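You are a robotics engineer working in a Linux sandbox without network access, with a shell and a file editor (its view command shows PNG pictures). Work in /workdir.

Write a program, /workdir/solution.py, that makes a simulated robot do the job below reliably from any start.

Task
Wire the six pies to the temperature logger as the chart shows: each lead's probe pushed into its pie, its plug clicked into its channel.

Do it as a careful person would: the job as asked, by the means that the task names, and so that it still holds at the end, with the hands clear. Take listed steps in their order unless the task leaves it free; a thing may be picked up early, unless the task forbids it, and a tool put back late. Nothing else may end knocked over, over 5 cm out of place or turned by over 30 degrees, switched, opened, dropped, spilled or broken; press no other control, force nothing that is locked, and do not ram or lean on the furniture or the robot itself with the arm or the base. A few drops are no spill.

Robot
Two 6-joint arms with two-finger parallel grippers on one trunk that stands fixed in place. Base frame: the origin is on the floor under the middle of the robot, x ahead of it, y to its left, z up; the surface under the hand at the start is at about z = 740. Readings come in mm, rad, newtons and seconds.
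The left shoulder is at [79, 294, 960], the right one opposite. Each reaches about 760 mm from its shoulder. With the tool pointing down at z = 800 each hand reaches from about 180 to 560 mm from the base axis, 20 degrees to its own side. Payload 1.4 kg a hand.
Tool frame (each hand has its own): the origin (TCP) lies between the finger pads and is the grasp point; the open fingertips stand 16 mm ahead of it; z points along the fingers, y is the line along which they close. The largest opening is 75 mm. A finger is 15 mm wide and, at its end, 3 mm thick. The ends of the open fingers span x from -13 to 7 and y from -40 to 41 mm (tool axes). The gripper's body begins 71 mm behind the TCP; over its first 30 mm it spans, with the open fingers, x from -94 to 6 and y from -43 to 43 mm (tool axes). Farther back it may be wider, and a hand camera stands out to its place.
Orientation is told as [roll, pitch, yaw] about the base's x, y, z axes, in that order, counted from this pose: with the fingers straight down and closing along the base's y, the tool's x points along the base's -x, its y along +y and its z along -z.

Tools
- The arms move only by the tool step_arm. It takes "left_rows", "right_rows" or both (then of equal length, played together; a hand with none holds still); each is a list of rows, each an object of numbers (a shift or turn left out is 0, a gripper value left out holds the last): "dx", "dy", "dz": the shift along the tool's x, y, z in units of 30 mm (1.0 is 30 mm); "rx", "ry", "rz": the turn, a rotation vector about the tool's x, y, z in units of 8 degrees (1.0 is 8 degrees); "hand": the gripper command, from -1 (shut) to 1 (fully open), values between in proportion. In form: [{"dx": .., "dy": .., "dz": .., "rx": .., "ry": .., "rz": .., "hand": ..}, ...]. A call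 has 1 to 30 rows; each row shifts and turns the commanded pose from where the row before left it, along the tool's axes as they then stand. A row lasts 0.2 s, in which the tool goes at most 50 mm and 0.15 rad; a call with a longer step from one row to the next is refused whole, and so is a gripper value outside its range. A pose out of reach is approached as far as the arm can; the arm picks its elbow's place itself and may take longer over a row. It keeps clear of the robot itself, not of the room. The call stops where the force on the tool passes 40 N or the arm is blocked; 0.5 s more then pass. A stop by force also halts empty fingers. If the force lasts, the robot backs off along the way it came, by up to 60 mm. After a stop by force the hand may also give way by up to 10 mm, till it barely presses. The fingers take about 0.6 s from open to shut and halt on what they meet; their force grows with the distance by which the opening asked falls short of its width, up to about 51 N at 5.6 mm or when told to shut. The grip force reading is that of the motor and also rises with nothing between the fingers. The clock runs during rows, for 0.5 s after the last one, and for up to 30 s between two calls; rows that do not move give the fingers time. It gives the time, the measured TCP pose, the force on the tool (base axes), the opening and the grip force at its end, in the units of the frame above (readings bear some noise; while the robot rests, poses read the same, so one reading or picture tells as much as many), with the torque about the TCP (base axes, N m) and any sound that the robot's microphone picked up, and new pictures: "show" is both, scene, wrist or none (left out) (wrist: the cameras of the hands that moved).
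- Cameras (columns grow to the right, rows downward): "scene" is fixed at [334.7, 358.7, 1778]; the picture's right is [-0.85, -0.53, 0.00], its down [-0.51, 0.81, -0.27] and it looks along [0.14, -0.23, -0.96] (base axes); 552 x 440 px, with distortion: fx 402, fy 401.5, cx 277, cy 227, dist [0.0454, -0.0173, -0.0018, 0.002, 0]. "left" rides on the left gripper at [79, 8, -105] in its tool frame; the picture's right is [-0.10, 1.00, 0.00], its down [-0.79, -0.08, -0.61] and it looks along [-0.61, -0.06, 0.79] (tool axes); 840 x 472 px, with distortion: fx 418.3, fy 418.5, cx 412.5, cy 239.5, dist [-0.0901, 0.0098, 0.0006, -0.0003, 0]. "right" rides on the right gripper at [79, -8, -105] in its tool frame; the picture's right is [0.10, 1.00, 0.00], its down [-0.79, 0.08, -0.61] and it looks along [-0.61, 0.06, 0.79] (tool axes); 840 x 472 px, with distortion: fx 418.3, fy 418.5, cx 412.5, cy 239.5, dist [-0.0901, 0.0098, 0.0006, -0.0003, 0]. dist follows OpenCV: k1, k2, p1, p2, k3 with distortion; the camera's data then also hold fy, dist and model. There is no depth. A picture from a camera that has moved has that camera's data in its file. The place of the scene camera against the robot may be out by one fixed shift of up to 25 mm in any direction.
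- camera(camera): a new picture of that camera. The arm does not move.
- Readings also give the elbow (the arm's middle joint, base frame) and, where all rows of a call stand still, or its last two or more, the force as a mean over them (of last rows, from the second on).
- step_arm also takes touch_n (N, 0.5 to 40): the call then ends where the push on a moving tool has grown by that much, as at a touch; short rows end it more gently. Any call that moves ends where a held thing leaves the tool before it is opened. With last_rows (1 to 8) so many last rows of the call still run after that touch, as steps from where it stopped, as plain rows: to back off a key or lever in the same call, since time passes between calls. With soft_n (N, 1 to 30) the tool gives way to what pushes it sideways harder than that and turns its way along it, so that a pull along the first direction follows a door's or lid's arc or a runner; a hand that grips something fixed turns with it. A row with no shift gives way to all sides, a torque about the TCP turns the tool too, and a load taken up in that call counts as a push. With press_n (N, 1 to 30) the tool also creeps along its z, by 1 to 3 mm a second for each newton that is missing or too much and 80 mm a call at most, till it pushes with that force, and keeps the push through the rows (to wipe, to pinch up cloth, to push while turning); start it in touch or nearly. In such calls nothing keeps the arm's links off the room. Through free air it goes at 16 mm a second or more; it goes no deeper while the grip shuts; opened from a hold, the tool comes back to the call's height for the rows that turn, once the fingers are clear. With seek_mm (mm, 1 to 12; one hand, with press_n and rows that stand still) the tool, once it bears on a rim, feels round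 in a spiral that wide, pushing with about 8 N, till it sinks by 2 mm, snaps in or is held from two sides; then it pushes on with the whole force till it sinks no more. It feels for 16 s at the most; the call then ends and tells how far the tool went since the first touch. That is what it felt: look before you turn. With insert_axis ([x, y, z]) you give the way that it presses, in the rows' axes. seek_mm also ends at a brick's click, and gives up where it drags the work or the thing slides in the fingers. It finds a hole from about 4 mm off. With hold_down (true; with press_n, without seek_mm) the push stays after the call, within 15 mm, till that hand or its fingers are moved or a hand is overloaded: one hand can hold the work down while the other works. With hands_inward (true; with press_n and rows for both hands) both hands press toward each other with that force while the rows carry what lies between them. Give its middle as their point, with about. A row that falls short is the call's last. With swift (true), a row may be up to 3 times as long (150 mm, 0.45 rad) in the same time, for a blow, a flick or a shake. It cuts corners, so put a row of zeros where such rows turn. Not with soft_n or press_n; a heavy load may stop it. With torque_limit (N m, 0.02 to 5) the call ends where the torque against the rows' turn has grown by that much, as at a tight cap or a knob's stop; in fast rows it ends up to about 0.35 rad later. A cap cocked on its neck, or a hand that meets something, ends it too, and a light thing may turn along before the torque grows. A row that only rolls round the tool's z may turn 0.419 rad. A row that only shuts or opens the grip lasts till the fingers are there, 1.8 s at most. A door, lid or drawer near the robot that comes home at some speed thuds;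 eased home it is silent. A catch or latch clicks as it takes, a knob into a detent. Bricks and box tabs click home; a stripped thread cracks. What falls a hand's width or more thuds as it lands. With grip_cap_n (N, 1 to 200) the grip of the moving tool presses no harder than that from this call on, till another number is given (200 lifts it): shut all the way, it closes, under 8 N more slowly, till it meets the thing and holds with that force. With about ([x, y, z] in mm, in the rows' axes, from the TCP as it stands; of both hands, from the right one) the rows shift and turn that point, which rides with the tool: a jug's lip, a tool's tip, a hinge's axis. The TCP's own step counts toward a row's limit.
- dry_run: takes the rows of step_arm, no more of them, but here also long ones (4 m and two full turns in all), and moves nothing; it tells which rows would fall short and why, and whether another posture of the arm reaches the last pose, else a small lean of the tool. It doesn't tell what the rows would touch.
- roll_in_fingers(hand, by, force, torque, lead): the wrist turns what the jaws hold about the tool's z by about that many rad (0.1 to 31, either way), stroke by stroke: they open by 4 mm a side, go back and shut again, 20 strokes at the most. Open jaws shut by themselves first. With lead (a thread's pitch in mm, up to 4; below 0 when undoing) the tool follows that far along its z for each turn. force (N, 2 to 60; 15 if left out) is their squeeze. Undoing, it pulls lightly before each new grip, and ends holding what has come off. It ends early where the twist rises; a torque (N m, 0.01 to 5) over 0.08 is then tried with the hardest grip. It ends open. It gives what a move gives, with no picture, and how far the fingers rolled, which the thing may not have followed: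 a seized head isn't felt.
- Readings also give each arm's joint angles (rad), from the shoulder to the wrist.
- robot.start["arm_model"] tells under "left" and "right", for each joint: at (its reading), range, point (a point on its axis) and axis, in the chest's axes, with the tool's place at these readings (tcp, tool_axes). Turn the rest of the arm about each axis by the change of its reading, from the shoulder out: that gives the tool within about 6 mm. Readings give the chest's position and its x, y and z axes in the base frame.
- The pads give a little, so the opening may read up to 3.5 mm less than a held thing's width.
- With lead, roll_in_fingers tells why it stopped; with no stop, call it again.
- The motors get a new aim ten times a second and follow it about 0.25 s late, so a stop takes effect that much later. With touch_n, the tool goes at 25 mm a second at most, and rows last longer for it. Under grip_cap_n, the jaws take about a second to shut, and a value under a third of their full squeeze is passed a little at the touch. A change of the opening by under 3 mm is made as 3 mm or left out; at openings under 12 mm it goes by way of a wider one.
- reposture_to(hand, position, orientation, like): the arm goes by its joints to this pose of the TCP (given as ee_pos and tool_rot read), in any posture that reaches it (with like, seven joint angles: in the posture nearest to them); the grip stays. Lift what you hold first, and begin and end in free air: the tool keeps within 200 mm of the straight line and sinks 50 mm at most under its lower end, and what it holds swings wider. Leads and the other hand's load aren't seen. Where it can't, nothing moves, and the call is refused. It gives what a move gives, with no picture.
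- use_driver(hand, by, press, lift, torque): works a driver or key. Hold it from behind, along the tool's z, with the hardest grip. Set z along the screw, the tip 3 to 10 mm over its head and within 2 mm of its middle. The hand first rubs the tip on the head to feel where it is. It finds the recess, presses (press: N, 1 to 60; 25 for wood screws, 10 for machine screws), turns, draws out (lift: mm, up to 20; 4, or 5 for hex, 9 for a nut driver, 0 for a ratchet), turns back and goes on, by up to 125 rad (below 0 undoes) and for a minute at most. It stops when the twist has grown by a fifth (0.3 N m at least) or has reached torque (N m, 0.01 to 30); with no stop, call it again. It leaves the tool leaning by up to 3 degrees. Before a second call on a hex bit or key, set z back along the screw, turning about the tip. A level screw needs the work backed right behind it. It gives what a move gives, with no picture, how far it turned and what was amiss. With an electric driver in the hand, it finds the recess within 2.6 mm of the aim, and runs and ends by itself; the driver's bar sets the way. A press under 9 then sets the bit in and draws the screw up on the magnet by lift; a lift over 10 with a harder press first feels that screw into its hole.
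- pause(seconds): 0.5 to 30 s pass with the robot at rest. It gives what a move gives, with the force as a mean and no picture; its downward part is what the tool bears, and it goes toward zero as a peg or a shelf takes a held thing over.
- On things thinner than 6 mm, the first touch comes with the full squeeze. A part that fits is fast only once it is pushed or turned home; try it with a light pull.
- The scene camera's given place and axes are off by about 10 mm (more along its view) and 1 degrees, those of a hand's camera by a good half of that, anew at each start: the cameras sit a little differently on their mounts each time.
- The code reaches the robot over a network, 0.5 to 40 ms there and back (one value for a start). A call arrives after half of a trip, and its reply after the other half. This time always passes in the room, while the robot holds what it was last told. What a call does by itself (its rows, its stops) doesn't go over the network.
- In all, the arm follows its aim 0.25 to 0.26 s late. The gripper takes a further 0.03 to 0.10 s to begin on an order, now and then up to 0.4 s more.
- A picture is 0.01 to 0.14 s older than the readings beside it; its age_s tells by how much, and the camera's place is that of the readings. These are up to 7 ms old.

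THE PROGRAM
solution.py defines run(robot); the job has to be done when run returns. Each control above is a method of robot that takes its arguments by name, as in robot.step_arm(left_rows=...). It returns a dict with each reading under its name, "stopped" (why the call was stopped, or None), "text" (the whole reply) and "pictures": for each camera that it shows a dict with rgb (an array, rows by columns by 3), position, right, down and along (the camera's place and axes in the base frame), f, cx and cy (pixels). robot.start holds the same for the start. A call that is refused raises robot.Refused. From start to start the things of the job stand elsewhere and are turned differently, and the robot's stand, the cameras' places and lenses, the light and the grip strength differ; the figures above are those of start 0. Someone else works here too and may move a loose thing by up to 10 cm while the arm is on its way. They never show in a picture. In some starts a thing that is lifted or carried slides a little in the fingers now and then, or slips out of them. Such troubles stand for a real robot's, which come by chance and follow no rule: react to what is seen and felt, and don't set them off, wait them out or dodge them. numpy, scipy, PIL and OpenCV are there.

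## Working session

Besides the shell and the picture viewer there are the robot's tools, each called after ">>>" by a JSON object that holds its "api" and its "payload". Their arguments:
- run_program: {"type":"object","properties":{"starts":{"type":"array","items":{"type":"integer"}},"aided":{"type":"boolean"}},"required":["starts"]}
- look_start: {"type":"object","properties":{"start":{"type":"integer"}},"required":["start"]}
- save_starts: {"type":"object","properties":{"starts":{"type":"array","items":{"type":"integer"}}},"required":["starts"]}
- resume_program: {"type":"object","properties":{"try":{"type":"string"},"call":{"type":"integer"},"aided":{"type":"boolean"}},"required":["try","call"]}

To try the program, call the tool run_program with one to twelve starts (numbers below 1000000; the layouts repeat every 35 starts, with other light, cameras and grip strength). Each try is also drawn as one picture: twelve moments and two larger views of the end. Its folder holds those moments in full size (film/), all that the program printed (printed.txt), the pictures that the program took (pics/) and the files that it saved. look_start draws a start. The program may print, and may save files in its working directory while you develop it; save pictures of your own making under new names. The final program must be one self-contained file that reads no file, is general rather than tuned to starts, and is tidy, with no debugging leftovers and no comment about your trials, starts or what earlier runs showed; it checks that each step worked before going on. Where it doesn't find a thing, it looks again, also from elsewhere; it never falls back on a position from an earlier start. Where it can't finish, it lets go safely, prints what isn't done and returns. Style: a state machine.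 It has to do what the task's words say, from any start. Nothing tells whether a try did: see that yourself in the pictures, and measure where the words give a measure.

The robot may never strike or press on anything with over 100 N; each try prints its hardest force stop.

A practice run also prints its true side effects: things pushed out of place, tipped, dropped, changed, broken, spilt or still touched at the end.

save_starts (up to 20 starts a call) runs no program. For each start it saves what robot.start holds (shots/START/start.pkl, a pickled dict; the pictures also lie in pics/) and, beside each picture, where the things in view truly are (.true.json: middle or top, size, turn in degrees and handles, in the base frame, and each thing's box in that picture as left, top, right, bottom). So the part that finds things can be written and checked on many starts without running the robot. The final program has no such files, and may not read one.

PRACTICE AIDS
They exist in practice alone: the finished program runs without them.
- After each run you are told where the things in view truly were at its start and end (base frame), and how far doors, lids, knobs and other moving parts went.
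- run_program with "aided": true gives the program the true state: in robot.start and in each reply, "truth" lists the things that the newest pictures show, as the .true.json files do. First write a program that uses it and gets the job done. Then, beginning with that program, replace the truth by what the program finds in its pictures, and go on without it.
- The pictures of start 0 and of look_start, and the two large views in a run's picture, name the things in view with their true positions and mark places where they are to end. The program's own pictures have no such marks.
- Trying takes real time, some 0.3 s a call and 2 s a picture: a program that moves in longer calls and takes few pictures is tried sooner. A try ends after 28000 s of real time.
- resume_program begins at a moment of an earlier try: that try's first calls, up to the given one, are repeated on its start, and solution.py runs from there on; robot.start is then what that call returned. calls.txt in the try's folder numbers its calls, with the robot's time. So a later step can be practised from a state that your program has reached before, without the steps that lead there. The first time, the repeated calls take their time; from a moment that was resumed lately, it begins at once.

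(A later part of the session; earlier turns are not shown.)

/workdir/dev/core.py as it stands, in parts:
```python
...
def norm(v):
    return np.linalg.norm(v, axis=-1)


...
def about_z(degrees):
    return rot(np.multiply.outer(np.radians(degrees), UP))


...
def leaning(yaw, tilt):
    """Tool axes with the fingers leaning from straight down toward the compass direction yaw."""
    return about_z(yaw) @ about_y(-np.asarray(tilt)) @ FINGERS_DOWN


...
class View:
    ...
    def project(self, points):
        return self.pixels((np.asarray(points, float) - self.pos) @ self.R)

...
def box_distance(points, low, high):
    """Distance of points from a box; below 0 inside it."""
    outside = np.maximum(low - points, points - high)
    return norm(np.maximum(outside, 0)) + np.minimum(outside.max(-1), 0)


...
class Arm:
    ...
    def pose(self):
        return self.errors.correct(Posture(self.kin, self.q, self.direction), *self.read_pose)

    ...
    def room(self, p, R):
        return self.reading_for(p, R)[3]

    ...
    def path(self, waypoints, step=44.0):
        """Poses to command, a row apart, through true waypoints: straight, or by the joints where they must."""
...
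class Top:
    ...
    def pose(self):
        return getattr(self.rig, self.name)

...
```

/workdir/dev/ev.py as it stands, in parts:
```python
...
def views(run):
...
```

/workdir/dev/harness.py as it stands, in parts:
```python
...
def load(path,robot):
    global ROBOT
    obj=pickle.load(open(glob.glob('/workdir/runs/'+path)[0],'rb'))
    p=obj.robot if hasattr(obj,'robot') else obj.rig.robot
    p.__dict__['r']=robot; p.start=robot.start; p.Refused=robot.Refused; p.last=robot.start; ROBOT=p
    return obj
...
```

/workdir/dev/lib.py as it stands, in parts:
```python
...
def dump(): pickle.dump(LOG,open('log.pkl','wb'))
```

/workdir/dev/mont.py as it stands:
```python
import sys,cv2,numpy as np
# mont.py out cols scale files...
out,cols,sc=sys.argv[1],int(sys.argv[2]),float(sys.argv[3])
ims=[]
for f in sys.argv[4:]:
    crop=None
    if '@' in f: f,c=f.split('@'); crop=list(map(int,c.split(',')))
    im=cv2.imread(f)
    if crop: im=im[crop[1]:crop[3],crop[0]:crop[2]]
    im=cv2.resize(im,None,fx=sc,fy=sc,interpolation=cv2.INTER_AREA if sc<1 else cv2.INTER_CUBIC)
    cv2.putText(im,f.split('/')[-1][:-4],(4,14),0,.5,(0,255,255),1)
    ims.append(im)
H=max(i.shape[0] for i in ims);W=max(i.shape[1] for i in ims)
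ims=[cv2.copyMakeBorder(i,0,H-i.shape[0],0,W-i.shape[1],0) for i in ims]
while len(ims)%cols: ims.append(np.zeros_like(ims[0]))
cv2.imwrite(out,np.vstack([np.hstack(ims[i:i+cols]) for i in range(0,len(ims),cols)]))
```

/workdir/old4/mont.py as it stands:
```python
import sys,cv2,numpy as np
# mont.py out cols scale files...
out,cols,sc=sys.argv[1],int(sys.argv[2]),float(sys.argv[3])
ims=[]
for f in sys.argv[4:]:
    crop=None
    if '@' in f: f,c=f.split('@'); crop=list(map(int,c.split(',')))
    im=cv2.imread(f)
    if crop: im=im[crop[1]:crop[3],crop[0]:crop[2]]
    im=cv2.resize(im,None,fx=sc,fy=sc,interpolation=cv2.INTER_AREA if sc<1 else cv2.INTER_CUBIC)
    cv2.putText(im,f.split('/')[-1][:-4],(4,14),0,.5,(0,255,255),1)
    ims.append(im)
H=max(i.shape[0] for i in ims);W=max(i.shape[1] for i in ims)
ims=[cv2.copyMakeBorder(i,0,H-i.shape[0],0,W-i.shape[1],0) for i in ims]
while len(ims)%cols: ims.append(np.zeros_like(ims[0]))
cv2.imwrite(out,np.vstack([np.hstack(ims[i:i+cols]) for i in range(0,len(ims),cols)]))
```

View /workdir/tmp/m1.png

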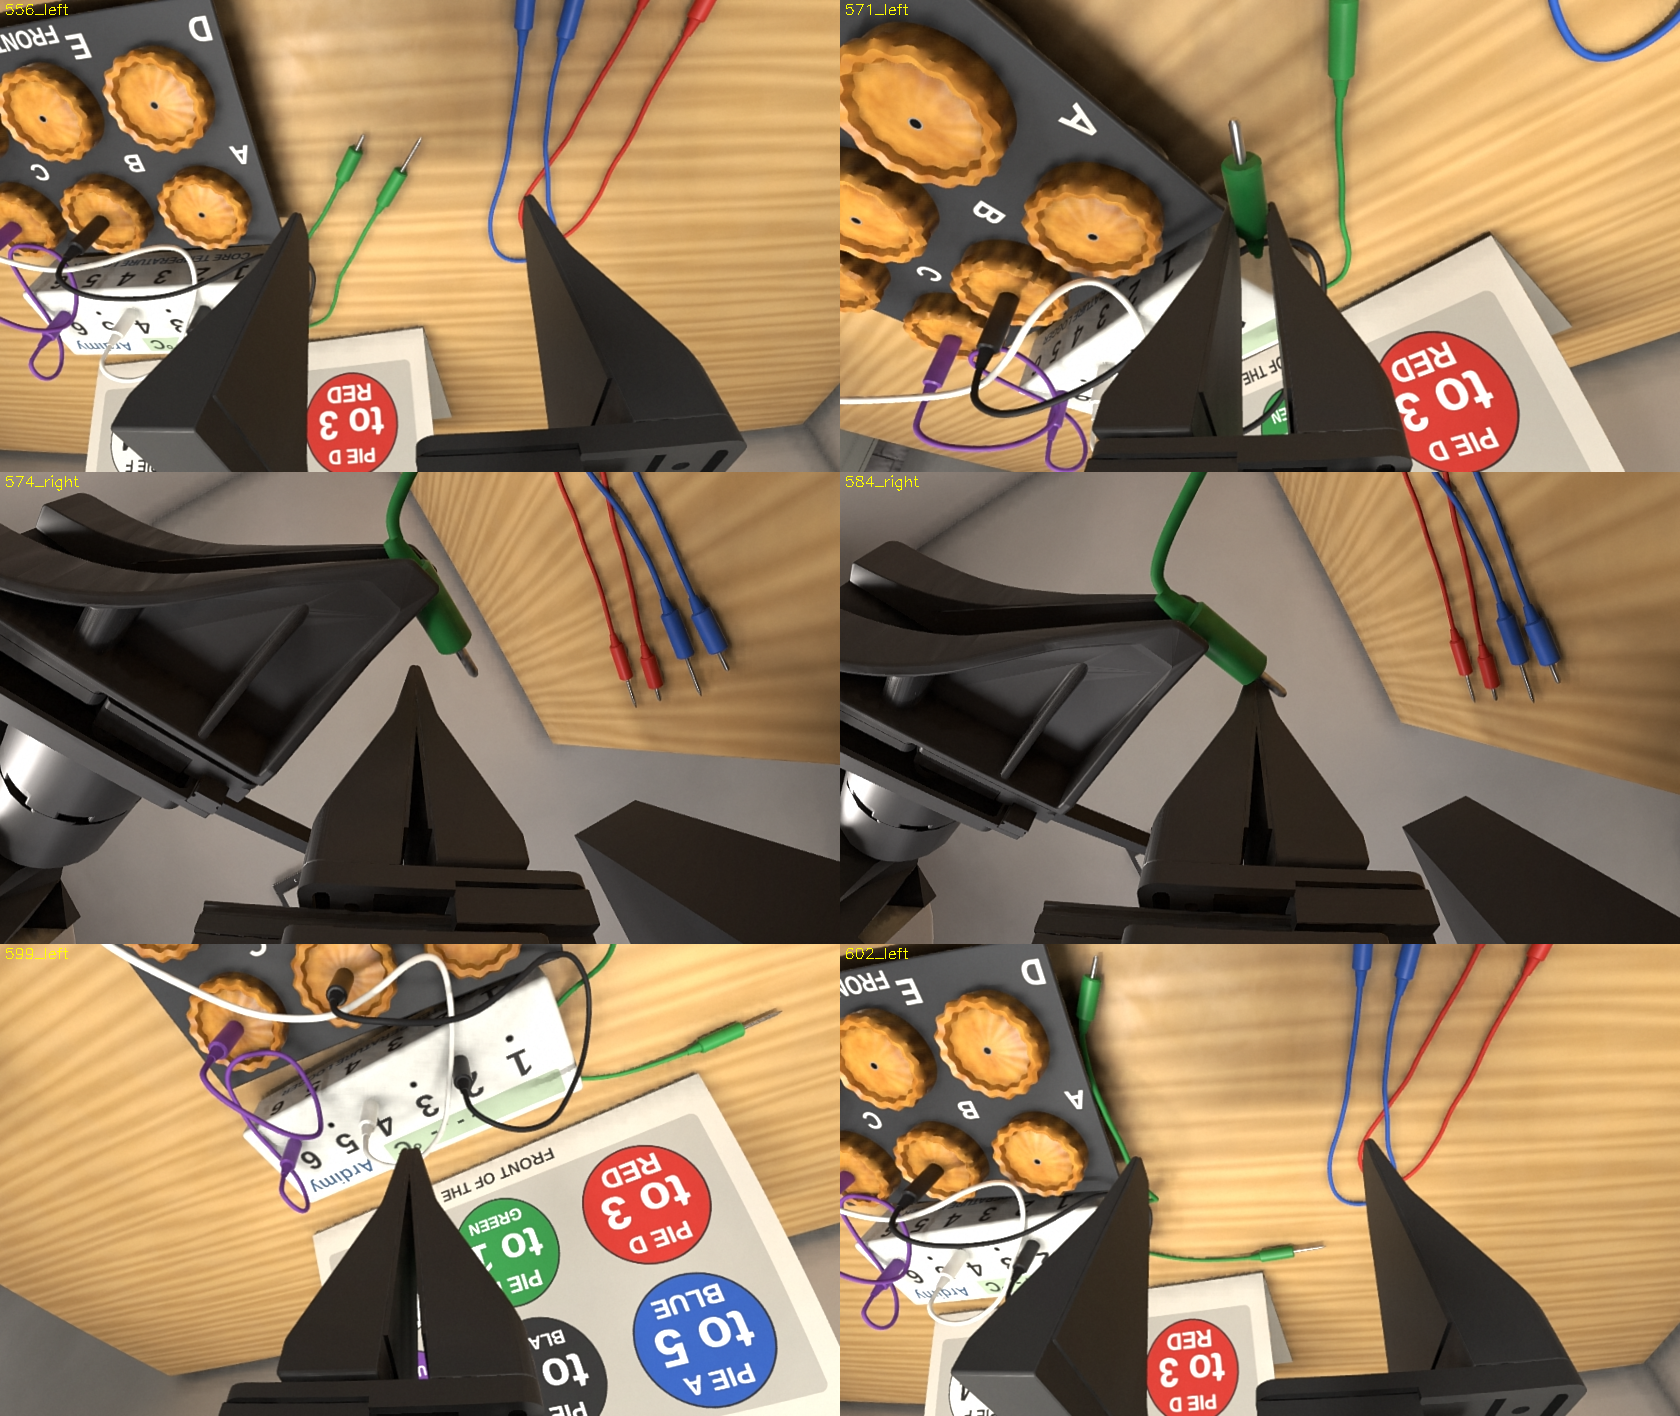

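```bash
cd /workdir; python3 - <<'E'
import sys; sys.path.insert(0,'dev')
from ev import *
vs=views('031_start89')
for v in vs:
    for t in v.truth or []:
        if 'logger' in t['name']: print(v.n,v.tag,t['centre'],t.get('yaw'),t.get('tilt')); break
fs=[v.file for v in vs if v.tag=='survey']
print(len(fs))
import os; os.system('python3 dev/mont.py tmp/m1.png 3 .75 '+' '.join(fs[8:20:2]))
E
grep -i "logger\|green" runs/031_start89/printed.txt | head; ls shots | tr '\n' ' '; cat shots/19/pics/000_scene.true.json | head -c 1500
```

```text
30
swing: the held green plug is not seen from the side
seek: the green plug is not found
swing: the held green probe is not seen from the side
swing: the held green probe is not seen from the side
not done: the green plug, the green probe, the blue probe, the blue plug, the red probe, the red plug
0 1 10 11 12 13 14 15 16 17 18 19 2 20 21 22 23 24 25 26 27 28 29 3 30 31 32 33 34 35 36 37 38 39 4 5 6 7 8 9 {"time_s": 0.0, "things": [{"name": "red lead", "centre": [385.0, 367.0, 743.0], "corners": [[282.0, 386.0, 746.0], [449.0, 317.0, 742.0], [470.0, 349.0, 742.0], [301.0, 421.0, 746.0]], "top_z": 746.0, "box": [172, 220, 256, 229]}, {"name": "red probe", "centre": [267.0, 433.0, 746.0], "size": [12.0, 12.0, 76.0], "yaw": -111.0, "tilt": 90, "foot_top_z": [740.0, 752.0], "box": [146, 217, 178, 223]}, {"name": "red plug", "centre": [260.0, 395.0, 746.0], "size": [12.0, 12.0, 52.0], "yaw": -111.0, "tilt": 90, "foot_top_z": [740.0, 752.0], "box": [150, 221, 172, 227]}, {"name": "blue lead", "centre": [402.0, 318.0, 744.0], "corners": [[307.0, 338.0, 746.0], [299.0, 312.0, 746.0], [484.0, 302.0, 742.0], [483.0, 338.0, 744.0]], "top_z": 746.0, "box": [185, 222, 267, 233]}, {"name": "blue probe", "centre": [272.0, 345.0, 746.0], "size": [12.0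, 12.0, 76.0], "yaw": -102.0, "tilt": 90, "foot_top_z": [738.0, 753.0], "box": [152, 226, 187, 232]}, {"name": "blue plug", "centre": [275.0, 313.0, 746.0], "size": [12.0, 12.0, 52.0], "yaw": -94.0, "tilt": 90, "foot_top_z": [739.0, 753.0], "box": [161, 229, 185, 236]}, {"name": "green lead", "centre": [487.0, 126.0, 743.0], "corners": [[393.0, 170.0, 746.0], [539.0, 64.0, 742.0], [563.0, 94.0, 742.0], [419.0, 198.0, 746.0]], "top_z": 746.0}, {"name": "green probe", "centre": [390.0, 218.0, 746.0], "size": [12.0, 12.0, 76.0], "yaw": -125.0, "tilt": 90, "foot_top_z": [740.0, 752.0]}, {"name": "green plug", "centre": [373.0, 184.0, 746.0], "size": 
```

View /workdir/tmp/m1.png

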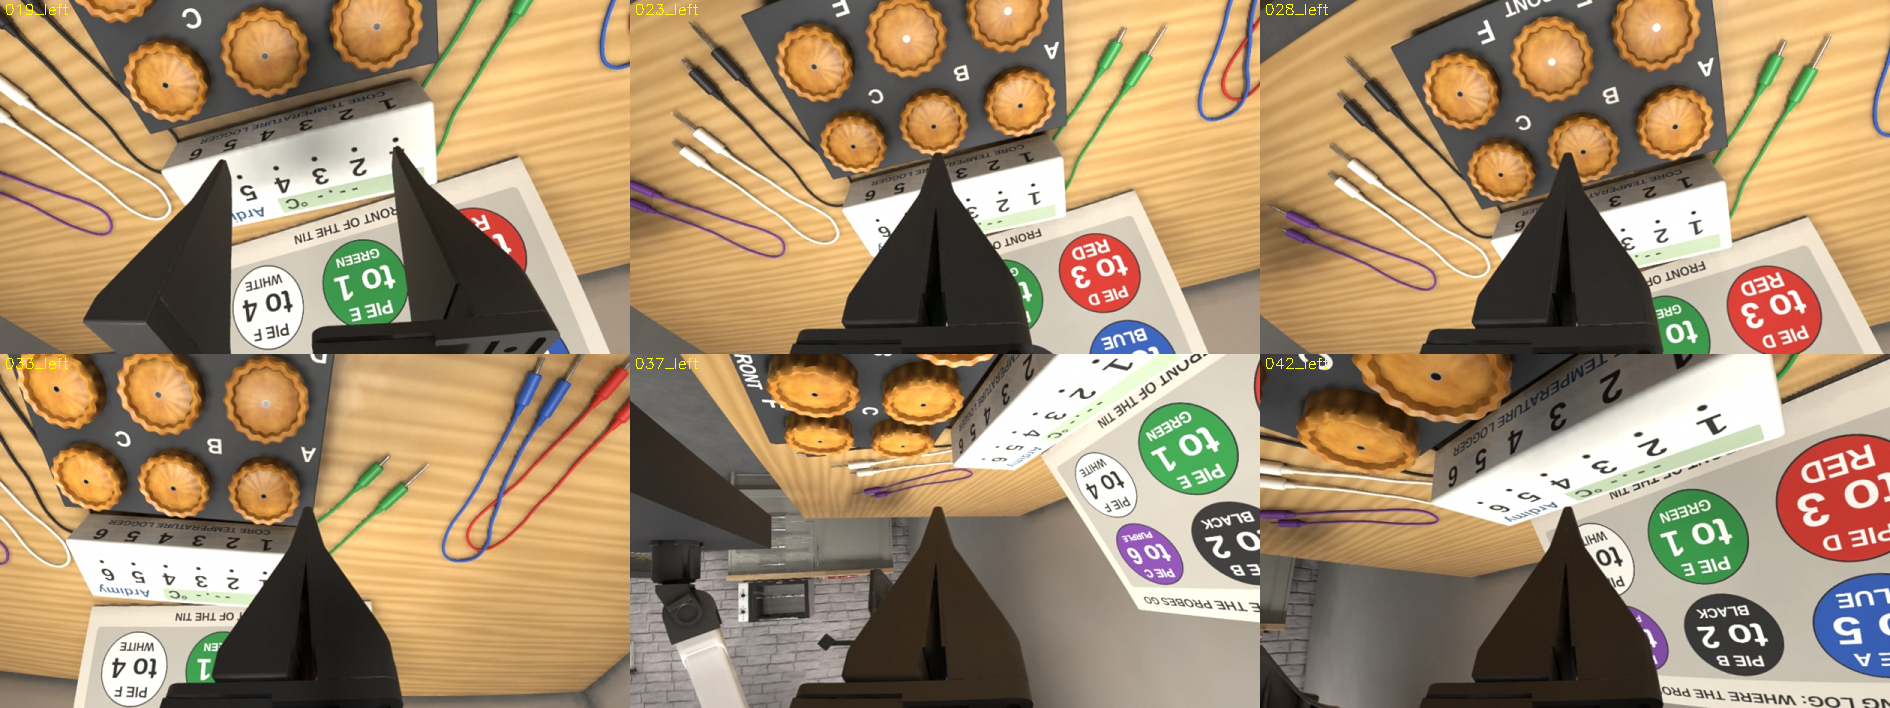

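```bash
cd /workdir; python3 - <<'E'
import json,glob,numpy as np,sys
sys.path.insert(0,'dev')
from core import *
for n in range(35):
    T={}
    for f in glob.glob(f'shots/{n}/pics/*.true.json'):
        for t in json.load(open(f))['things']: T.setdefault(t['name'],t)
    if n==19: print([ (k,v) for k,v in T.items() if 'logger' in k or 'tin' in k], list(T))
    lg=[v for k,v in T.items() if 'logger' in k]
    out=[]
    if lg:
        L=lg[0]; c=np.array(L['centre']); yaw=(L['yaw']+45)%90-45
        for col in('green','black'):
            t=T.get(col+' lead')
            if not t or 'corners' not in t: out.append(col+' ?'); continue
            P=(np.array(t['corners'])-c)@about_z(yaw)
            d=-box_distance(P[:,:2],np.array([-45,-123]),np.array([45,123]))
            out.append(f"{col} {np.sort(d)[::-1][:2].round()} top{t['top_z']}")
        print(n,c,L.get('size'),L.get('foot_top_z'),out)
    else: print(n,'no logger',len(T))
E
```

```text
0 no logger 16
1 no logger 16
2 no logger 16
3 no logger 16
4 no logger 16
5 no logger 16
6 no logger 16
7 no logger 16
8 no logger 16
9 no logger 16
10 no logger 16
11 no logger 16
12 no logger 16
13 no logger 16
14 no logger 16
15 no logger 16
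16 no logger 16
17 no logger 16
18 no logger 16
[] ['red lead', 'red probe', 'red plug', 'blue lead', 'blue probe', 'blue plug', 'green lead', 'green probe', 'green plug', 'black lead', 'black probe', 'black plug', 'white lead', 'white probe', 'white plug', 'purple lead']
19 no logger 16
20 no logger 16
21 no logger 16
22 no logger 16
23 no logger 16
24 no logger 16
25 no logger 16
26 no logger 16
27 no logger 16
28 no logger 16
29 no logger 16
30 no logger 16
31 no logger 16
32 no logger 16
33 no logger 16
34 no logger 16
```

```bash
cd /workdir; cat > dev/t43.py <<'E'
import json,glob,numpy as np,sys,pickle
sys.path.insert(0,'dev')
from core import *
np.set_printoptions(precision=0,suppress=True)
LP={}
for d in sorted(glob.glob('runs/0[123]*_start*')):
    n=int(d.split('start')[1].split('_')[0])
    try:
        fh=open(d+'/views.pkl','rb'); last=None
        while 1:
            try: v=pickle.load(fh)
            except EOFError: break
            if getattr(v,'logger',None) is not None and v.n<75: last=v
            if v.n>75: break
        if last is not None: LP[n%35]=(last.tin,last.logger,d)
    except Exception as e: pass
pickle.dump(LP,open('tmp/layouts.pkl','wb'))
for n in range(35):
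    T={}
    for f in glob.glob(f'shots/{n}/pics/*.true.json'):
        for t in json.load(open(f))['things']: T.setdefault(t['name'],t)
    if n not in LP: print(n,'-'); continue
    tin,lg,d=LP[n]; out=[]
    for col in('green','black'):
        t=T.get(col+' lead')
        P=(np.array(t['corners'])-[lg[0],lg[1],0])@about_z(lg[2])
        dd=-box_distance(P[:,:2],np.array([-30,-123]),np.array([60,123]))
        k=np.argsort(-dd)[:2]
        out.append(f"{col} {dd[k]} at {P[k,:2].ravel()}" if dd.max()>-3 else '')
    print(n,tin,d[5:],*out)
E
python3 dev/t43.py
```

```text
0 [427.  95.  -5.] 027_start35  
1 [317.  70.  -1.] 025_start1  
2 [280. -28.   3.] 025_start2  
3 [308. -29.  -1.] 025_start3  
4 [314.  17.   3.] 025_start4  
5 [373. -15.  -5.] 025_start5  
6 [450. 103.   2.] 027_start41  
7 [389.  77.   2.] 025_start7 green [ -3. -39.] at [-28. 126. -16. 162.] 
8 [324.  57.  -4.] 025_start8  
9 [389.  28.  -4.] 025_start9  
10 [386. 132.  -2.] 027_start45  
11 [314.  15.   1.] 027_start46  
12 [430.  34.  -2.] 027_start47  
13 [346.  85.  -1.] 027_start48  
14 [379. -73.  -2.] 031_start84  
15 [379.   1.   3.] 027_start50  
16 [329. -37.   1.] 027_start51  
17 [299.  36.   0.] 031_start87  
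18 [316. -63.  -4.] 031_start88  
19 [331.   9.  -1.] 031_start89  
20 [314.  18.  -3.] 031_start90  
21 [390.  41.  -1.] 027_start56  
22 [277. -76.  -0.] 031_start92  
23 [323.  68.  -0.] 031_start93  
24 [339. -66.   1.] 031_start94  
25 [283. -22.  -2.] 031_start95  
26 [389. -51.   1.] 027_start61  
27 [383. -35.   6.] 027_start62  
28 [313.  88.   2.] 031_start98  
29 [294.  22.  -1.] 031_start99  
30 [378. -81.   4.] 031_start100 green [ 11. -26.] at [ 49. 112.  59. 149.] 
31 -
32 -
33 -
34 [382. 108.   0.] 027_start69  
```

```bash
cd /workdir; cat > dev/t44.py <<'E'
import json,glob,numpy as np,sys,pickle
sys.path.insert(0,'dev')
from core import *
np.set_printoptions(precision=0,suppress=True)
LP=pickle.load(open('tmp/layouts.pkl','rb'))
for n in range(35):
    T={}
    for f in glob.glob(f'shots/{n}/pics/*.true.json'):
        for t in json.load(open(f))['things']: T.setdefault(t['name'],t)
    if n not in LP: print(n,'-',[T[c+' lead']['corners'] for c in('green','black')]); continue
    tin,lg,d=LP[n]; out=[]
    for col in('green','black'):
        C=np.array(T[col+' lead']['corners'])
        S=np.vstack([C[i]+np.linspace(0,1,30)[:,None]*(C[(i+1)%4]-C[i]) for i in range(4)])
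        for nm,pose,lo,hi in(('L',lg,[-30,-123],[60,123]),('T',tin,[-96,-128],[81,128])):
            P=(S-[pose[0],pose[1],0])@about_z(pose[2])
            dd=-box_distance(P[:,:2],np.array(lo),np.array(hi))
            if dd.max()>-5: out.append(f"{col} {nm} {dd.max():.0f} at {P[dd.argmax(),:2]}")
    print(n,tin,lg-tin,d[5:],*out)
E
python3 dev/t44.py
```

```text
0 [427.  95.  -5.] [145. -11.   5.] 027_start35 green L 7 at [ 52. 116.]
1 [317.  70.  -1.] [143.  16.   3.] 025_start1
2 [280. -28.   3.] [138.  -7.  -3.] 025_start2
3 [308. -29.  -1.] [149.   2.  -1.] 025_start3
4 [314.  17.   3.] [144.  23.   4.] 025_start4 green L 17 at [ 43. 104.]
5 [373. -15.  -5.] [139. -21.   4.] 025_start5
6 [450. 103.   2.] [143.  20.  -0.] 027_start41
7 [389.  77.   2.] [136.  19.   1.] 025_start7 green L -3 at [-28. 126.]
8 [324.  57.  -4.] [149. -12.  -2.] 025_start8
9 [389.  28.  -4.] [141.  -3.   6.] 025_start9
10 [386. 132.  -2.] [143.  28.   3.] 027_start45
11 [314.  15.   1.] [149.   1.  -1.] 027_start46
12 [430.  34.  -2.] [149. -13.  -2.] 027_start47 green T 7 at [ 70. 121.]
13 [346.  85.  -1.] [139.  43.   3.] 027_start48
14 [379. -73.  -2.] [131.   4.   1.] 031_start84
15 [379.   1.   3.] [146.  10.  -4.] 027_start50
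16 [329. -37.   1.] [145.  -4.  -7.] 027_start51
17 [299.  36.   0.] [132.  -8.   1.] 031_start87
18 [316. -63.  -4.] [140. -17.   4.] 031_start88
19 [331.   9.  -1.] [137.  -7.   1.] 031_start89 green L 28 at [32. 91.]
20 [314.  18.  -3.] [131.  -6.   2.] 031_start90
21 [390.  41.  -1.] [141.  -9.   3.] 027_start56
22 [277. -76.  -0.] [142.  -1.   0.] 031_start92
23 [323.  68.  -0.] [133.  -6.  -2.] 031_start93
24 [339. -66.   1.] [135.  10.  -0.] 031_start94
25 [283. -22.  -2.] [144.  13.  -0.] 031_start95
26 [389. -51.   1.] [136.   9.  -3.] 027_start61
27 [383. -35.   6.] [150.  21.  -2.] 027_start62
28 [313.  88.   2.] [137.  -9.   5.] 031_start98
29 [294.  22.  -1.] [138.   2.   5.] 031_start99 green L 1 at [ 58. 122.]
30 [378. -81.   4.] [150.  -0.  -8.] 031_start100 green L 11 at [ 49. 112.]
31 - [[[440.0, 147.0, 746.0], [601.0, 64.0, 742.0], [620.0, 97.0, 742.0], [463.0, 179.0, 746.0]], [[348.0, -178.0, 746.0], [350.0, -217.0, 746.0], [528.0, -183.0, 742.0], [522.0, -145.0, 742.0]]]
32 - [[[414.0, 183.0, 746.0], [598.0, 180.0, 742.0], [598.0, 215.0, 742.0], [421.0, 221.0, 746.0]], [[313.0, -204.0, 746.0], [492.0, -227.0, 742.0], [498.0, -189.0, 742.0], [323.0, -167.0, 746.0]]]
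33 - [[[503.0, 216.0, 746.0], [498.0, 178.0, 746.0], [680.0, 208.0, 742.0], [673.0, 246.0, 742.0]], [[380.0, -204.0, 746.0], [553.0, -256.0, 742.0], [566.0, -220.0, 742.0], [396.0, -169.0, 746.0]]]
34 [382. 108.   0.] [147.   2.  -5.] 027_start69
```

```bash
cd /workdir; python3 - <<'E'
import sys; sys.path.insert(0,'dev')
from ev import *
vs=views('031_start89')
last={}
for v in vs:
    for t in v.truth or []:
        if t['name'] in('black plug','white plug','green lead','green plug','green probe') and v.n>190:
            s=(t['centre'],t.get('corners'))
            if t['name'] not in last or norm(np.array(last[t['name']][0])-s[0])>(.9 if 'green' not in t['name'] else 25): print(v.n,v.tag,t['name'],*s); last[t['name']]=s
fs=[v.file for v in vs if v.n>600 and ('retreat' in v.tag or 'seek' in v.tag)]
print(len(fs))
import os; os.system('python3 dev/mont.py tmp/m1.png 2 1 '+' '.join([fs[1],fs[2],fs[-1],'runs/031_start89/film/'+sorted(os.listdir('runs/031_start89/film'))[-3]]))
E
```

```text
209 black_plug_release green lead [487.0, 127.0, 743.0] [[392.0, 170.0, 746.0], [539.0, 64.0, 742.0], [563.0, 94.0, 742.0], [419.0, 198.0, 746.0]]
209 black_plug_release green probe [390.0, 219.0, 746.0] None
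209 black_plug_release green plug [373.0, 184.0, 746.0] None
209 black_plug_release black plug [472.0, 42.0, 807.0] None
209 black_plug_release white plug [340.0, -304.0, 746.0] None
226 white_probe_pick white plug [341.0, -305.0, 746.0] None
229 white_probe_swing white plug [339.0, -310.0, 746.0] None
245 white_probe_hover white plug [334.0, -262.0, 749.0] None
247 white_probe_enter white plug [335.0, -260.0, 748.0] None
251 white_probe_enter white plug [334.0, -260.0, 747.0] None
283 white_probe_release white plug [333.0, -259.0, 747.0] None
300 white_plug_pick white plug [336.0, -259.0, 832.0] None
303 white_plug_swing white plug [312.0, -191.0, 920.0] None
307 white_plug_swing white plug [315.0, -188.0, 917.0] None
309 white_plug_swing white plug [319.0, -185.0, 915.0] None
311 white_plug_swing white plug [321.0, -184.0, 915.0] None
326 white_plug_hover white plug [475.0, -28.0, 850.0] None
328 white_plug_enter white plug [470.0, -30.0, 833.0] None
332 white_plug_enter white plug [475.0, -25.0, 821.0] None
337 white_plug_enter white plug [470.0, -30.0, 817.0] None
358 white_plug_release white plug [470.0, -30.0, 807.0] None
527 green_plug_pick green plug [383.0, 172.0, 826.0] None
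527 green_plug_pick black plug [456.0, 41.0, 807.0] None
527 green_plug_pick white plug [461.0, -31.0, 807.0] None
530 green_plug_swing green lead [466.0, 140.0, 791.0] [[358.0, 177.0, 918.0], [358.0, 177.0, 918.0], [526.0, 99.0, 742.0], [546.0, 212.0, 746.0]]
530 green_plug_swing green probe [542.0, 248.0, 746.0] None
530 green_plug_swing green plug [337.0, 191.0, 915.0] None
530 green_plug_swing black plug [455.0, 41.0, 807.0] None
542 green_plug_swing green lead [454.0, 135.0, 759.0] [[305.0, 125.0, 746.0], [309.0, 123.0, 746.0], [530.0, 107.0, 742.0], [546.0, 212.0, 746.0]]
542 green_plug_swing green plug [284.0, 137.0, 746.0] None
603 green_probe_pick green probe [534.0, 232.0, 828.0] None
603 green_probe_pick black plug [456.0, 44.0, 807.0] None
603 green_probe_pick white plug [462.0, -28.0, 807.0] None
606 green_probe_swing green lead [442.0, 142.0, 798.0] [[351.0, 113.0, 746.0], [509.0, 124.0, 743.0], [513.0, 139.0, 761.0], [371.0, 185.0, 922.0]]
606 green_probe_swing green probe [341.0, 207.0, 922.0] None
606 green_probe_swing green plug [333.0, 129.0, 746.0] None
606 green_probe_swing black plug [456.0, 62.0, 809.0] None
606 green_probe_swing white plug [464.0, -10.0, 808.0] None
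616 green_probe_swing green lead [438.0, 137.0, 755.0] [[334.0, 140.0, 746.0], [351.0, 112.0, 746.0], [516.0, 129.0, 744.0], [514.0, 155.0, 770.0]]
616 green_probe_swing green probe [305.0, 161.0, 746.0] None
616 green_probe_swing black plug [457.0, 62.0, 809.0] None
616 green_probe_swing white plug [465.0, -10.0, 808.0] None
646 green_probe_pick green lead [441.0, 136.0, 780.0] [[338.0, 143.0, 834.0], [351.0, 112.0, 746.0], [516.0, 129.0, 744.0], [517.0, 150.0, 775.0]]
646 green_probe_pick green probe [308.0, 164.0, 834.0] None
649 green_probe_swing green probe [332.0, 200.0, 916.0] None
649 green_probe_swing black plug [456.0, 62.0, 809.0] None
649 green_probe_swing white plug [464.0, -10.0, 808.0] None
655 green_probe_swing green lead [442.0, 148.0, 747.0] [[345.0, 143.0, 749.0], [351.0, 119.0, 756.0], [516.0, 129.0, 742.0], [507.0, 182.0, 755.0]]
655 green_probe_swing green probe [310.0, 153.0, 746.0] None
655 green_probe_swing black plug [457.0, 61.0, 809.0] None
655 green_probe_swing white plug [465.0, -10.0, 808.0] None
6
```

View /workdir/tmp/m1.png

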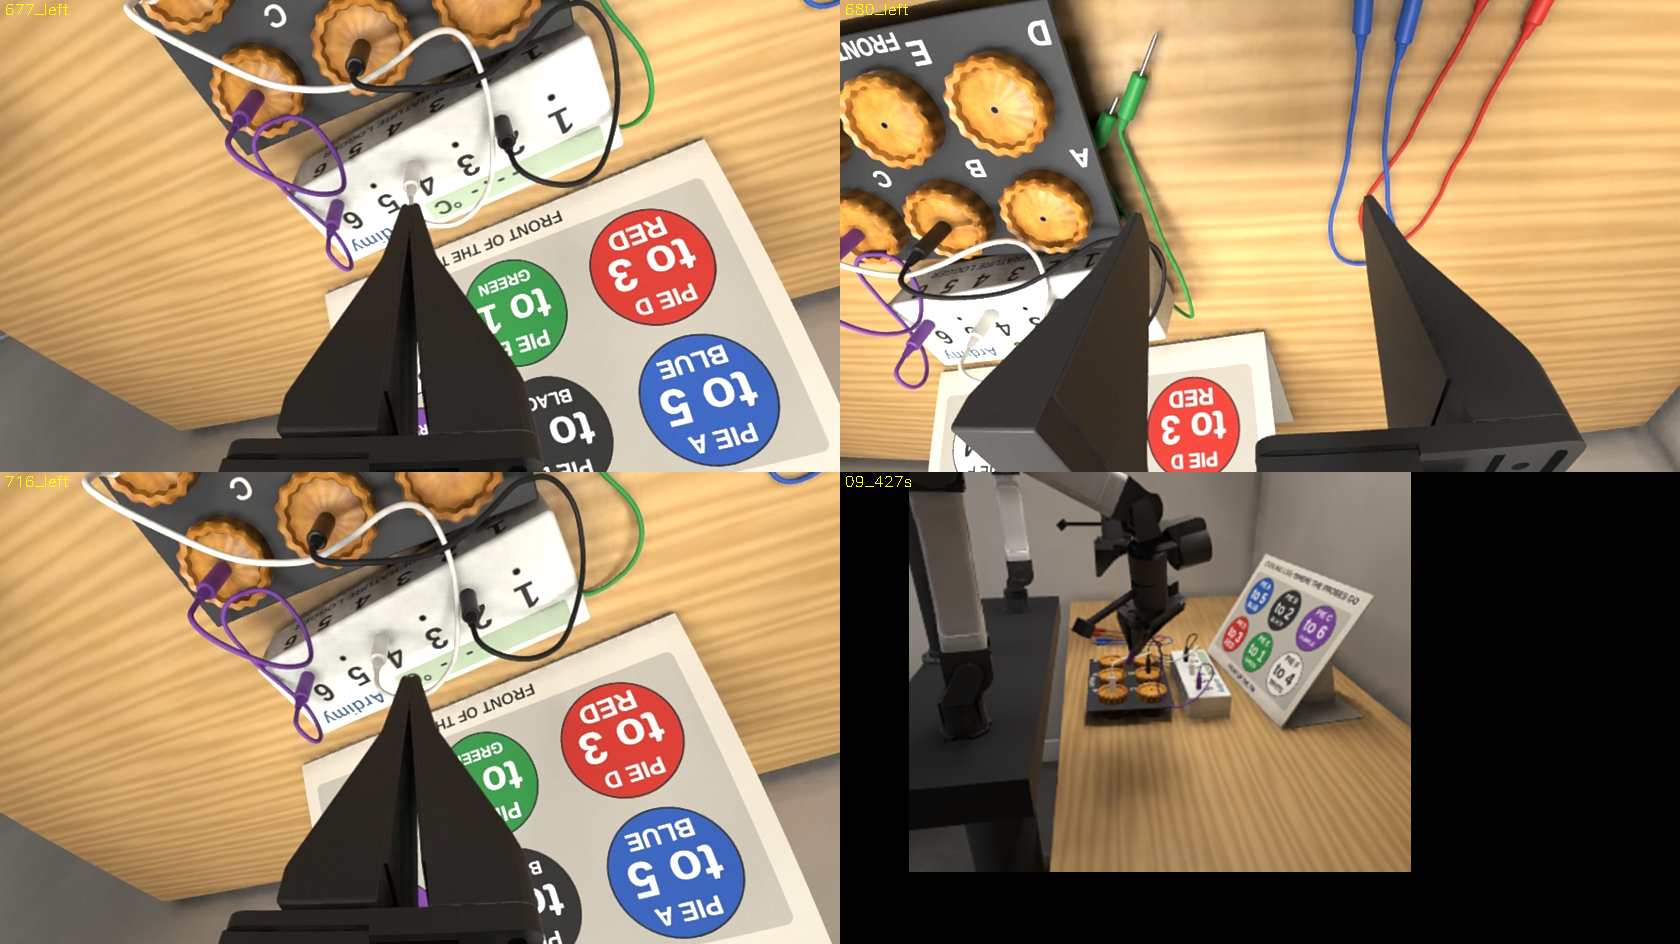

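```bash
cd /workdir; python3 - <<'E'
import sys; sys.path.insert(0,'dev')
from ev import *
job=pickle.load(open(glob.glob('runs/031_start90/ck/*_choose.pkl')[1],'rb')); rig=job.rig; arm=rig.left
print(arm.base)
for z in (930,960,990,1020,1050):
    row=[]
    for r in range(160,600,40):
        tilts=np.arange(-10,70,2); p=np.r_[arm.base[:2]+r*about_z(-35)[:2,0],z]
        ok=arm.room(p+0*tilts[:,None],leaning(-35,tilts))>.04
        row.append(f"{r}:{tilts[ok].min()}..{tilts[ok].max()}" if ok.any() else f"{r}:-")
    print(z,*row)
E
grep -n "red_plug" runs/031_start93/log.txt | head -20;  awk '/^\[(9[6-9][0-9]|10[0-3][0-9]) /' runs/031_start93/log.txt | grep -v "nudge\|in hand" | cut -c1-150 | head -60
```

```text
[ 60.1 299.9 919.1]
930 160:-10..16 200:-10..24 240:-10..44 280:-10..68 320:-10..68 360:-8..68 400:-2..68 440:4..68 480:10..68 520:18..68 560:28..68
960 160:-10..28 200:-10..32 240:-10..46 280:-10..68 320:-8..68 360:-4..68 400:2..68 440:8..68 480:14..68 520:22..68 560:30..68
990 160:-8..40 200:-8..44 240:-8..54 280:-6..68 320:-2..68 360:2..68 400:6..68 440:12..68 480:18..68 520:26..68 560:34..68
1020 160:4..52 200:0..54 240:0..66 280:2..68 320:4..68 360:8..68 400:12..68 440:16..68 480:22..68 520:30..68 560:38..68
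1050 160:14..64 200:10..66 240:8..68 280:8..68 320:10..68 360:12..68 400:16..68 440:20..68 480:26..68 520:34..68 560:42..68
663:[901 802] STATE red_plug_seek cpu44
666:[905 808] STATE red_plug_approach cpu45 [341.0, 356.0, 746.0] 90
669:[908 810] STATE red_plug_pick cpu45
679:[917 817] STATE red_plug_swing cpu45
699:[935 837] STATE red_plug_hover cpu46
702:[938 840] STATE red_plug_enter cpu46
718:[963 861] STATE red_plug_push cpu47
746:[1018 896] STATE red_plug_recover cpu47 [459.0, 83.0, 809.0] 3
748:[1023 900] STATE red_plug_release cpu47
750:[1028 906] STATE red_plug_inspect cpu48
755:[1035 914] STATE red_plug_finish cpu48
[961 860] caught 4.5 [ 1.1 -1.9  1.6] [-1.1  3.2  0.9]
[963 861] STATE red_plug_push cpu47
[965 863] press 12 depth 11.3 [-1.3 -0.2 -1.7] [ 1.5 -0.1 11.7] None False
[967 864] press 16 depth 13.7 [-2.1  0.1 -4.1] [ 0.  -0.4 15.6] None False
[969 865] press 20 depth 16.8 [-3.2  0.5 -7.1] [-1.6  0.  20.8] None False
[971 866] press 24 depth 21.9 [ -6.    2.2 -12.2] [-2.2  0.7 24.4] None False
[973 867] press 28 depth 24.8 [ -6.9   2.4 -15.1] [-2.9  0.8 30.6] None False
[975 868] press 32 depth 27.2 [ -7.4   2.  -17.4] [-3.3  2.  33.4] None False
[977 869] RESYNC left stopped in row 3 (left hand): the force on the tool passed its limit at 40 N (the readings are from after the stop); the command
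[977 869] press 36 depth 17.2 [ 1.   0.  -6.9] [-1.4  0.9  2.5] stopped in row 3 (left hand): the force on the tool passed its limit at 40 N (the read
[979 870] press 4 depth 18.3 [ 0.2 -0.6 -8. ] [-0.1  0.4  9.1] None False
[984 874] press 12 depth 19.7 [-2.1 -0.3 -2.2] [-0.6  0.9 17.6] None False
[986 875] press 16 depth 21.3 [-4.2  0.5 -3.8] [ 0.2  0.6 20.1] None False
[988 876] press 20 depth 24.8 [-6.6  1.7 -7.6] [-1.9  1.6 23. ] None False
[990 878] press 24 depth 27.8 [ -7.7   2.1 -10.9] [-2.4  1.7 28.5] None False
[992 879] press 28 depth 28.9 [ -8.5   2.2 -12.1] [-2.4  1.7 34.7] None False
[994 880] press 32 depth 29.5 [ -9.3   2.  -12.6] [-1.7  3.1 36. ] None False
[996 880] RESYNC left stopped in row 2 (left hand): the force on the tool passed its limit at 41 N (the readings are from after the stop); the command
[996 880] press 36 depth 17.6 [ 0.   0.8 -0.3] [-1.8  0.9  2.8] stopped in row 2 (left hand): the force on the tool passed its limit at 41 N (the read
[998 882] press 4 depth 17.8 [-1.  -0.3 -1. ] [-1.3  1.9  5.9] None False
[1003 886] press 12 depth 19.5 [-1.8 -0.2 -2.2] [-0.6  1.4 16.3] None False
[1005 888] press 16 depth 20.3 [-2.6  0.3 -3.1] [-1.9  1.2 20.5] None False
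[1007 889] press 20 depth 25.5 [-6.   2.  -8.2] [-2.7  2.7 23.5] None False
[1009 890] press 24 depth 28.1 [ -7.4   2.2 -10.7] [-1.7  1.9 29.6] None False
[1011 891] press 28 depth 29.1 [ -8.2   2.  -11.7] [-2.3  1.7 34.4] None False
[1013 892] RESYNC left stopped in row 3 (left hand): the force on the tool passed its limit at 40 N (the readings are from after the stop); the comman
[1013 892] press 32 depth 17.8 [0.5 1.2 0.1] [ 0.4 -1.4  4. ] stopped in row 3 (left hand): the force on the tool passed its limit at 40 N (the readin
[1015 893] press 4 depth 18.5 [-0.8 -0.2 -0.7] [0.5 2.3 6.8] None False
[1018 896] TROUBLE the red plug does not snap in
[1018 896] STATE red_plug_recover cpu47 [459.0, 83.0, 809.0] 3
[1023 900] STATE red_plug_release cpu47
[1028 906] STATE choose cpu48 [459.0, 83.0, 809.0] 2
[1028 906] STATE red_plug_inspect cpu48
[1030 908] in step left [-0.   0.7 -0.5]
[1032 910] match tin [-1.5  1.5  0. ] 0.68 here 0.68
[1034 912] match logger [ 1.4 -1.6  0. ] 0.46 here 0.46
[1035 914] empty set()
[1035 914] STATE red_plug_finish cpu48
```

```bash
cd /workdir; sed -n 699,718p runs/031_start93/log.txt | cut -c1-170; python3 - <<'E'
import sys; sys.path.insert(0,'dev')
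from ev import *
for run in ('031_start93','031_start95'):
    vs=views(run)
    c=[v for v in vs if v.tag.startswith('red_plug') and v.tag.split('_')[2] in('enter','recover','release')]
    tiles=[]
    for v in c[-4:]:
        load(v); t=[t for t in v.truth if t['name']=='red plug'][0]
        print(v.n,v.tag,t['centre'],t['tilt'])
        uv=v.project(np.r_[t['centre'][:2],795]).astype(int); im=cv2.copyMakeBorder(v.rgb[...,::-1],100,100,100,100,0)[uv[1]+40:uv[1]+200,uv[0]+20:uv[0]+180]
        tiles.append(cv2.resize(im,None,fx=2.5,fy=2.5,interpolation=cv2.INTER_CUBIC))
    cv2.imwrite(f'tmp/{run}.png',np.hstack(tiles))
cv2.imwrite('tmp/m1.png',np.vstack([cv2.imread(f'tmp/{r}.png') for r in ('031_start93','031_start95')]))
E
grep -A32 "red_plug_hover" runs/031_start95/log.txt | grep -v "nudge\|in hand" | cut -c1-150
```

```text
[935 837] STATE red_plug_hover cpu46
[935 837] stance [1. 0.] merit 0.85
[938 840] holes 8 {8: [0.5, 1.9]}
[938 840] STATE red_plug_enter cpu46
[939 841] nudge left asked 15.0 left [-0.4  1.8 -2.2] F [0.2 0.  1. ]
[940 841] in hand [-0.9 -0.3 10.1] swing 31.4 skew 0.6 farther 2.9 q0.79 seen0.72 w10.4 needle 0.26
[940 841] holes 8 {8: [-0.1, 1.5]}
[944 845] in hand [-0.1 -0.6 10.1] swing 27.9 skew 1.3 farther 1.2 q0.87 seen0.75 w10.4 needle 0.08
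[944 845] holes 8 {}
[944 845] touch 0 miss -5.0 -0.0 seen False depth 1.1 by reading [-6.2  2.4  1.1] [-0.1  0.5  3.6]
[946 847] stir 1.0 [-0.6 -1.   0.1] [ 1.9 -1.3  3.5]
[948 848] sink 2.5 [-1.5  0.6  9.9]
[953 855] in hand [ 0.4 -0.3  8.6] swing 29.9 skew 0.8 farther -3.3 q0.71 seen0.70 w10.4 needle 0.00
[953 855] holes 8 {}
[953 855] touch 1 miss 0.0 0.0 seen False depth 4.1 by reading [-1.4 -0.3  4.1] [-1.5  1.4  1.4]
[955 857] stir 5.7 [-0.2 -0.2 -1.5] [-0.5  0.4  3.2]
[957 858] sink 10.2 [-0.2  0.   8.4]
[959 859] caught 2.6 [2.2 2.7 1.2] [-0.2 -1.  -1.4]
[961 860] caught 4.5 [ 1.1 -1.9  1.6] [-1.1  3.2  0.9]
[963 861] STATE red_plug_push cpu47
944 red_plug_enter [464.0, 81.0, 821.0] 2
953 red_plug_enter [459.0, 84.0, 818.0] 1
1019 red_plug_recover [459.0, 83.0, 809.0] 3
1027 red_plug_release [459.0, 83.0, 809.0] 2
648 red_plug_enter [425.0, 9.0, 821.0] 6
654 red_plug_enter [426.0, 9.0, 821.0] 7
660 red_plug_enter [421.0, 9.0, 817.0] 6
712 red_plug_release [423.0, 9.0, 809.0] 1
[632 583] STATE red_plug_hover cpu33
[632 583] stance [-8.3  0. ] merit 0.81
[635 586] holes 8 {8: [0.9, 0.8], 9: [1.1, 0.8], 11: [1.5, 0.9]}
[635 586] STATE red_plug_enter cpu34
[637 587] holes 8 {8: [2.4, -0.2], 9: [2.6, -0.7], 11: [2.9, -1.4]}
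[641 590] holes 8 {}
[641 590] touch 0 miss -5.0 -0.0 seen False depth -0.5 by reading [-1.7  1.5 -0.5] [0.3 0.3 6.3]
[643 593] stir -0.5 [-0.5  0.2 -0.1] [-0.9  0.   3. ]
[648 599] holes 8 {}
[648 599] touch 1 miss 0.0 0.0 seen False depth -1.2 by reading [ 1.7 -0.5 -1.2] [ 2.2 -3.4  4.2]
[650 602] stir -1.1 [ 0.7 -0.1 -0.1] [ 1.1 -1.1  5.7]
[654 605] holes 8 {}
[654 605] touch 2 miss 0.0 0.0 seen False depth -1.1 by reading [ 0.6 -1.3 -1.1] [-2.3  1.5  6.1]
[656 608] stir -1.2 [-0.5 -1.3  0.5] [ 2.8 -1.8  4.8]
[660 611] holes 8 {11: [1.9, 0.3]}
[660 611] touch 3 miss 1.5 0.0 seen False depth 3.1 by reading [6.7 0.1 3.1] [ 1.1 -1.4  4. ]
[662 614] stir 4.0 [-0.3 -0.5 -1.2] [-0.2  0.9  3.4]
[664 615] sink 6.5 [-2.   1.7 12.4]
[666 616] caught 2.8 [2.7 2.5 1.1] [ 0.9 -1.2  5. ]
[668 617] caught 4.7 [ 0.3 -1.9  1.7] [1.2 2.7 5. ]
[670 618] STATE red_plug_push cpu35
[672 619] press 12 depth 6.0 [-1.  -0.4 -1.3] [ 0.1  0.5 16.1] None False
[674 620] press 16 depth 7.0 [-1.5  1.  -2.4] [-0.5 -0.5 18.2] None False
[676 622] press 20 depth 9.0 [-3.7  1.7 -4.3] [-2.   1.9 22. ] None False
[678 623] press 24 depth 14.9 [ -5.    4.8 -10.5] [-2.8  1.9 24.7] None False
[680 624] press 28 depth 22.1 [ -3.9   4.  -17.8] [-0.6  1.6 28.3] None False
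[682 625] press 32 depth 23.4 [ -2.3   5.5 -19.2] [-3.3  1.5 33.5] None False
```

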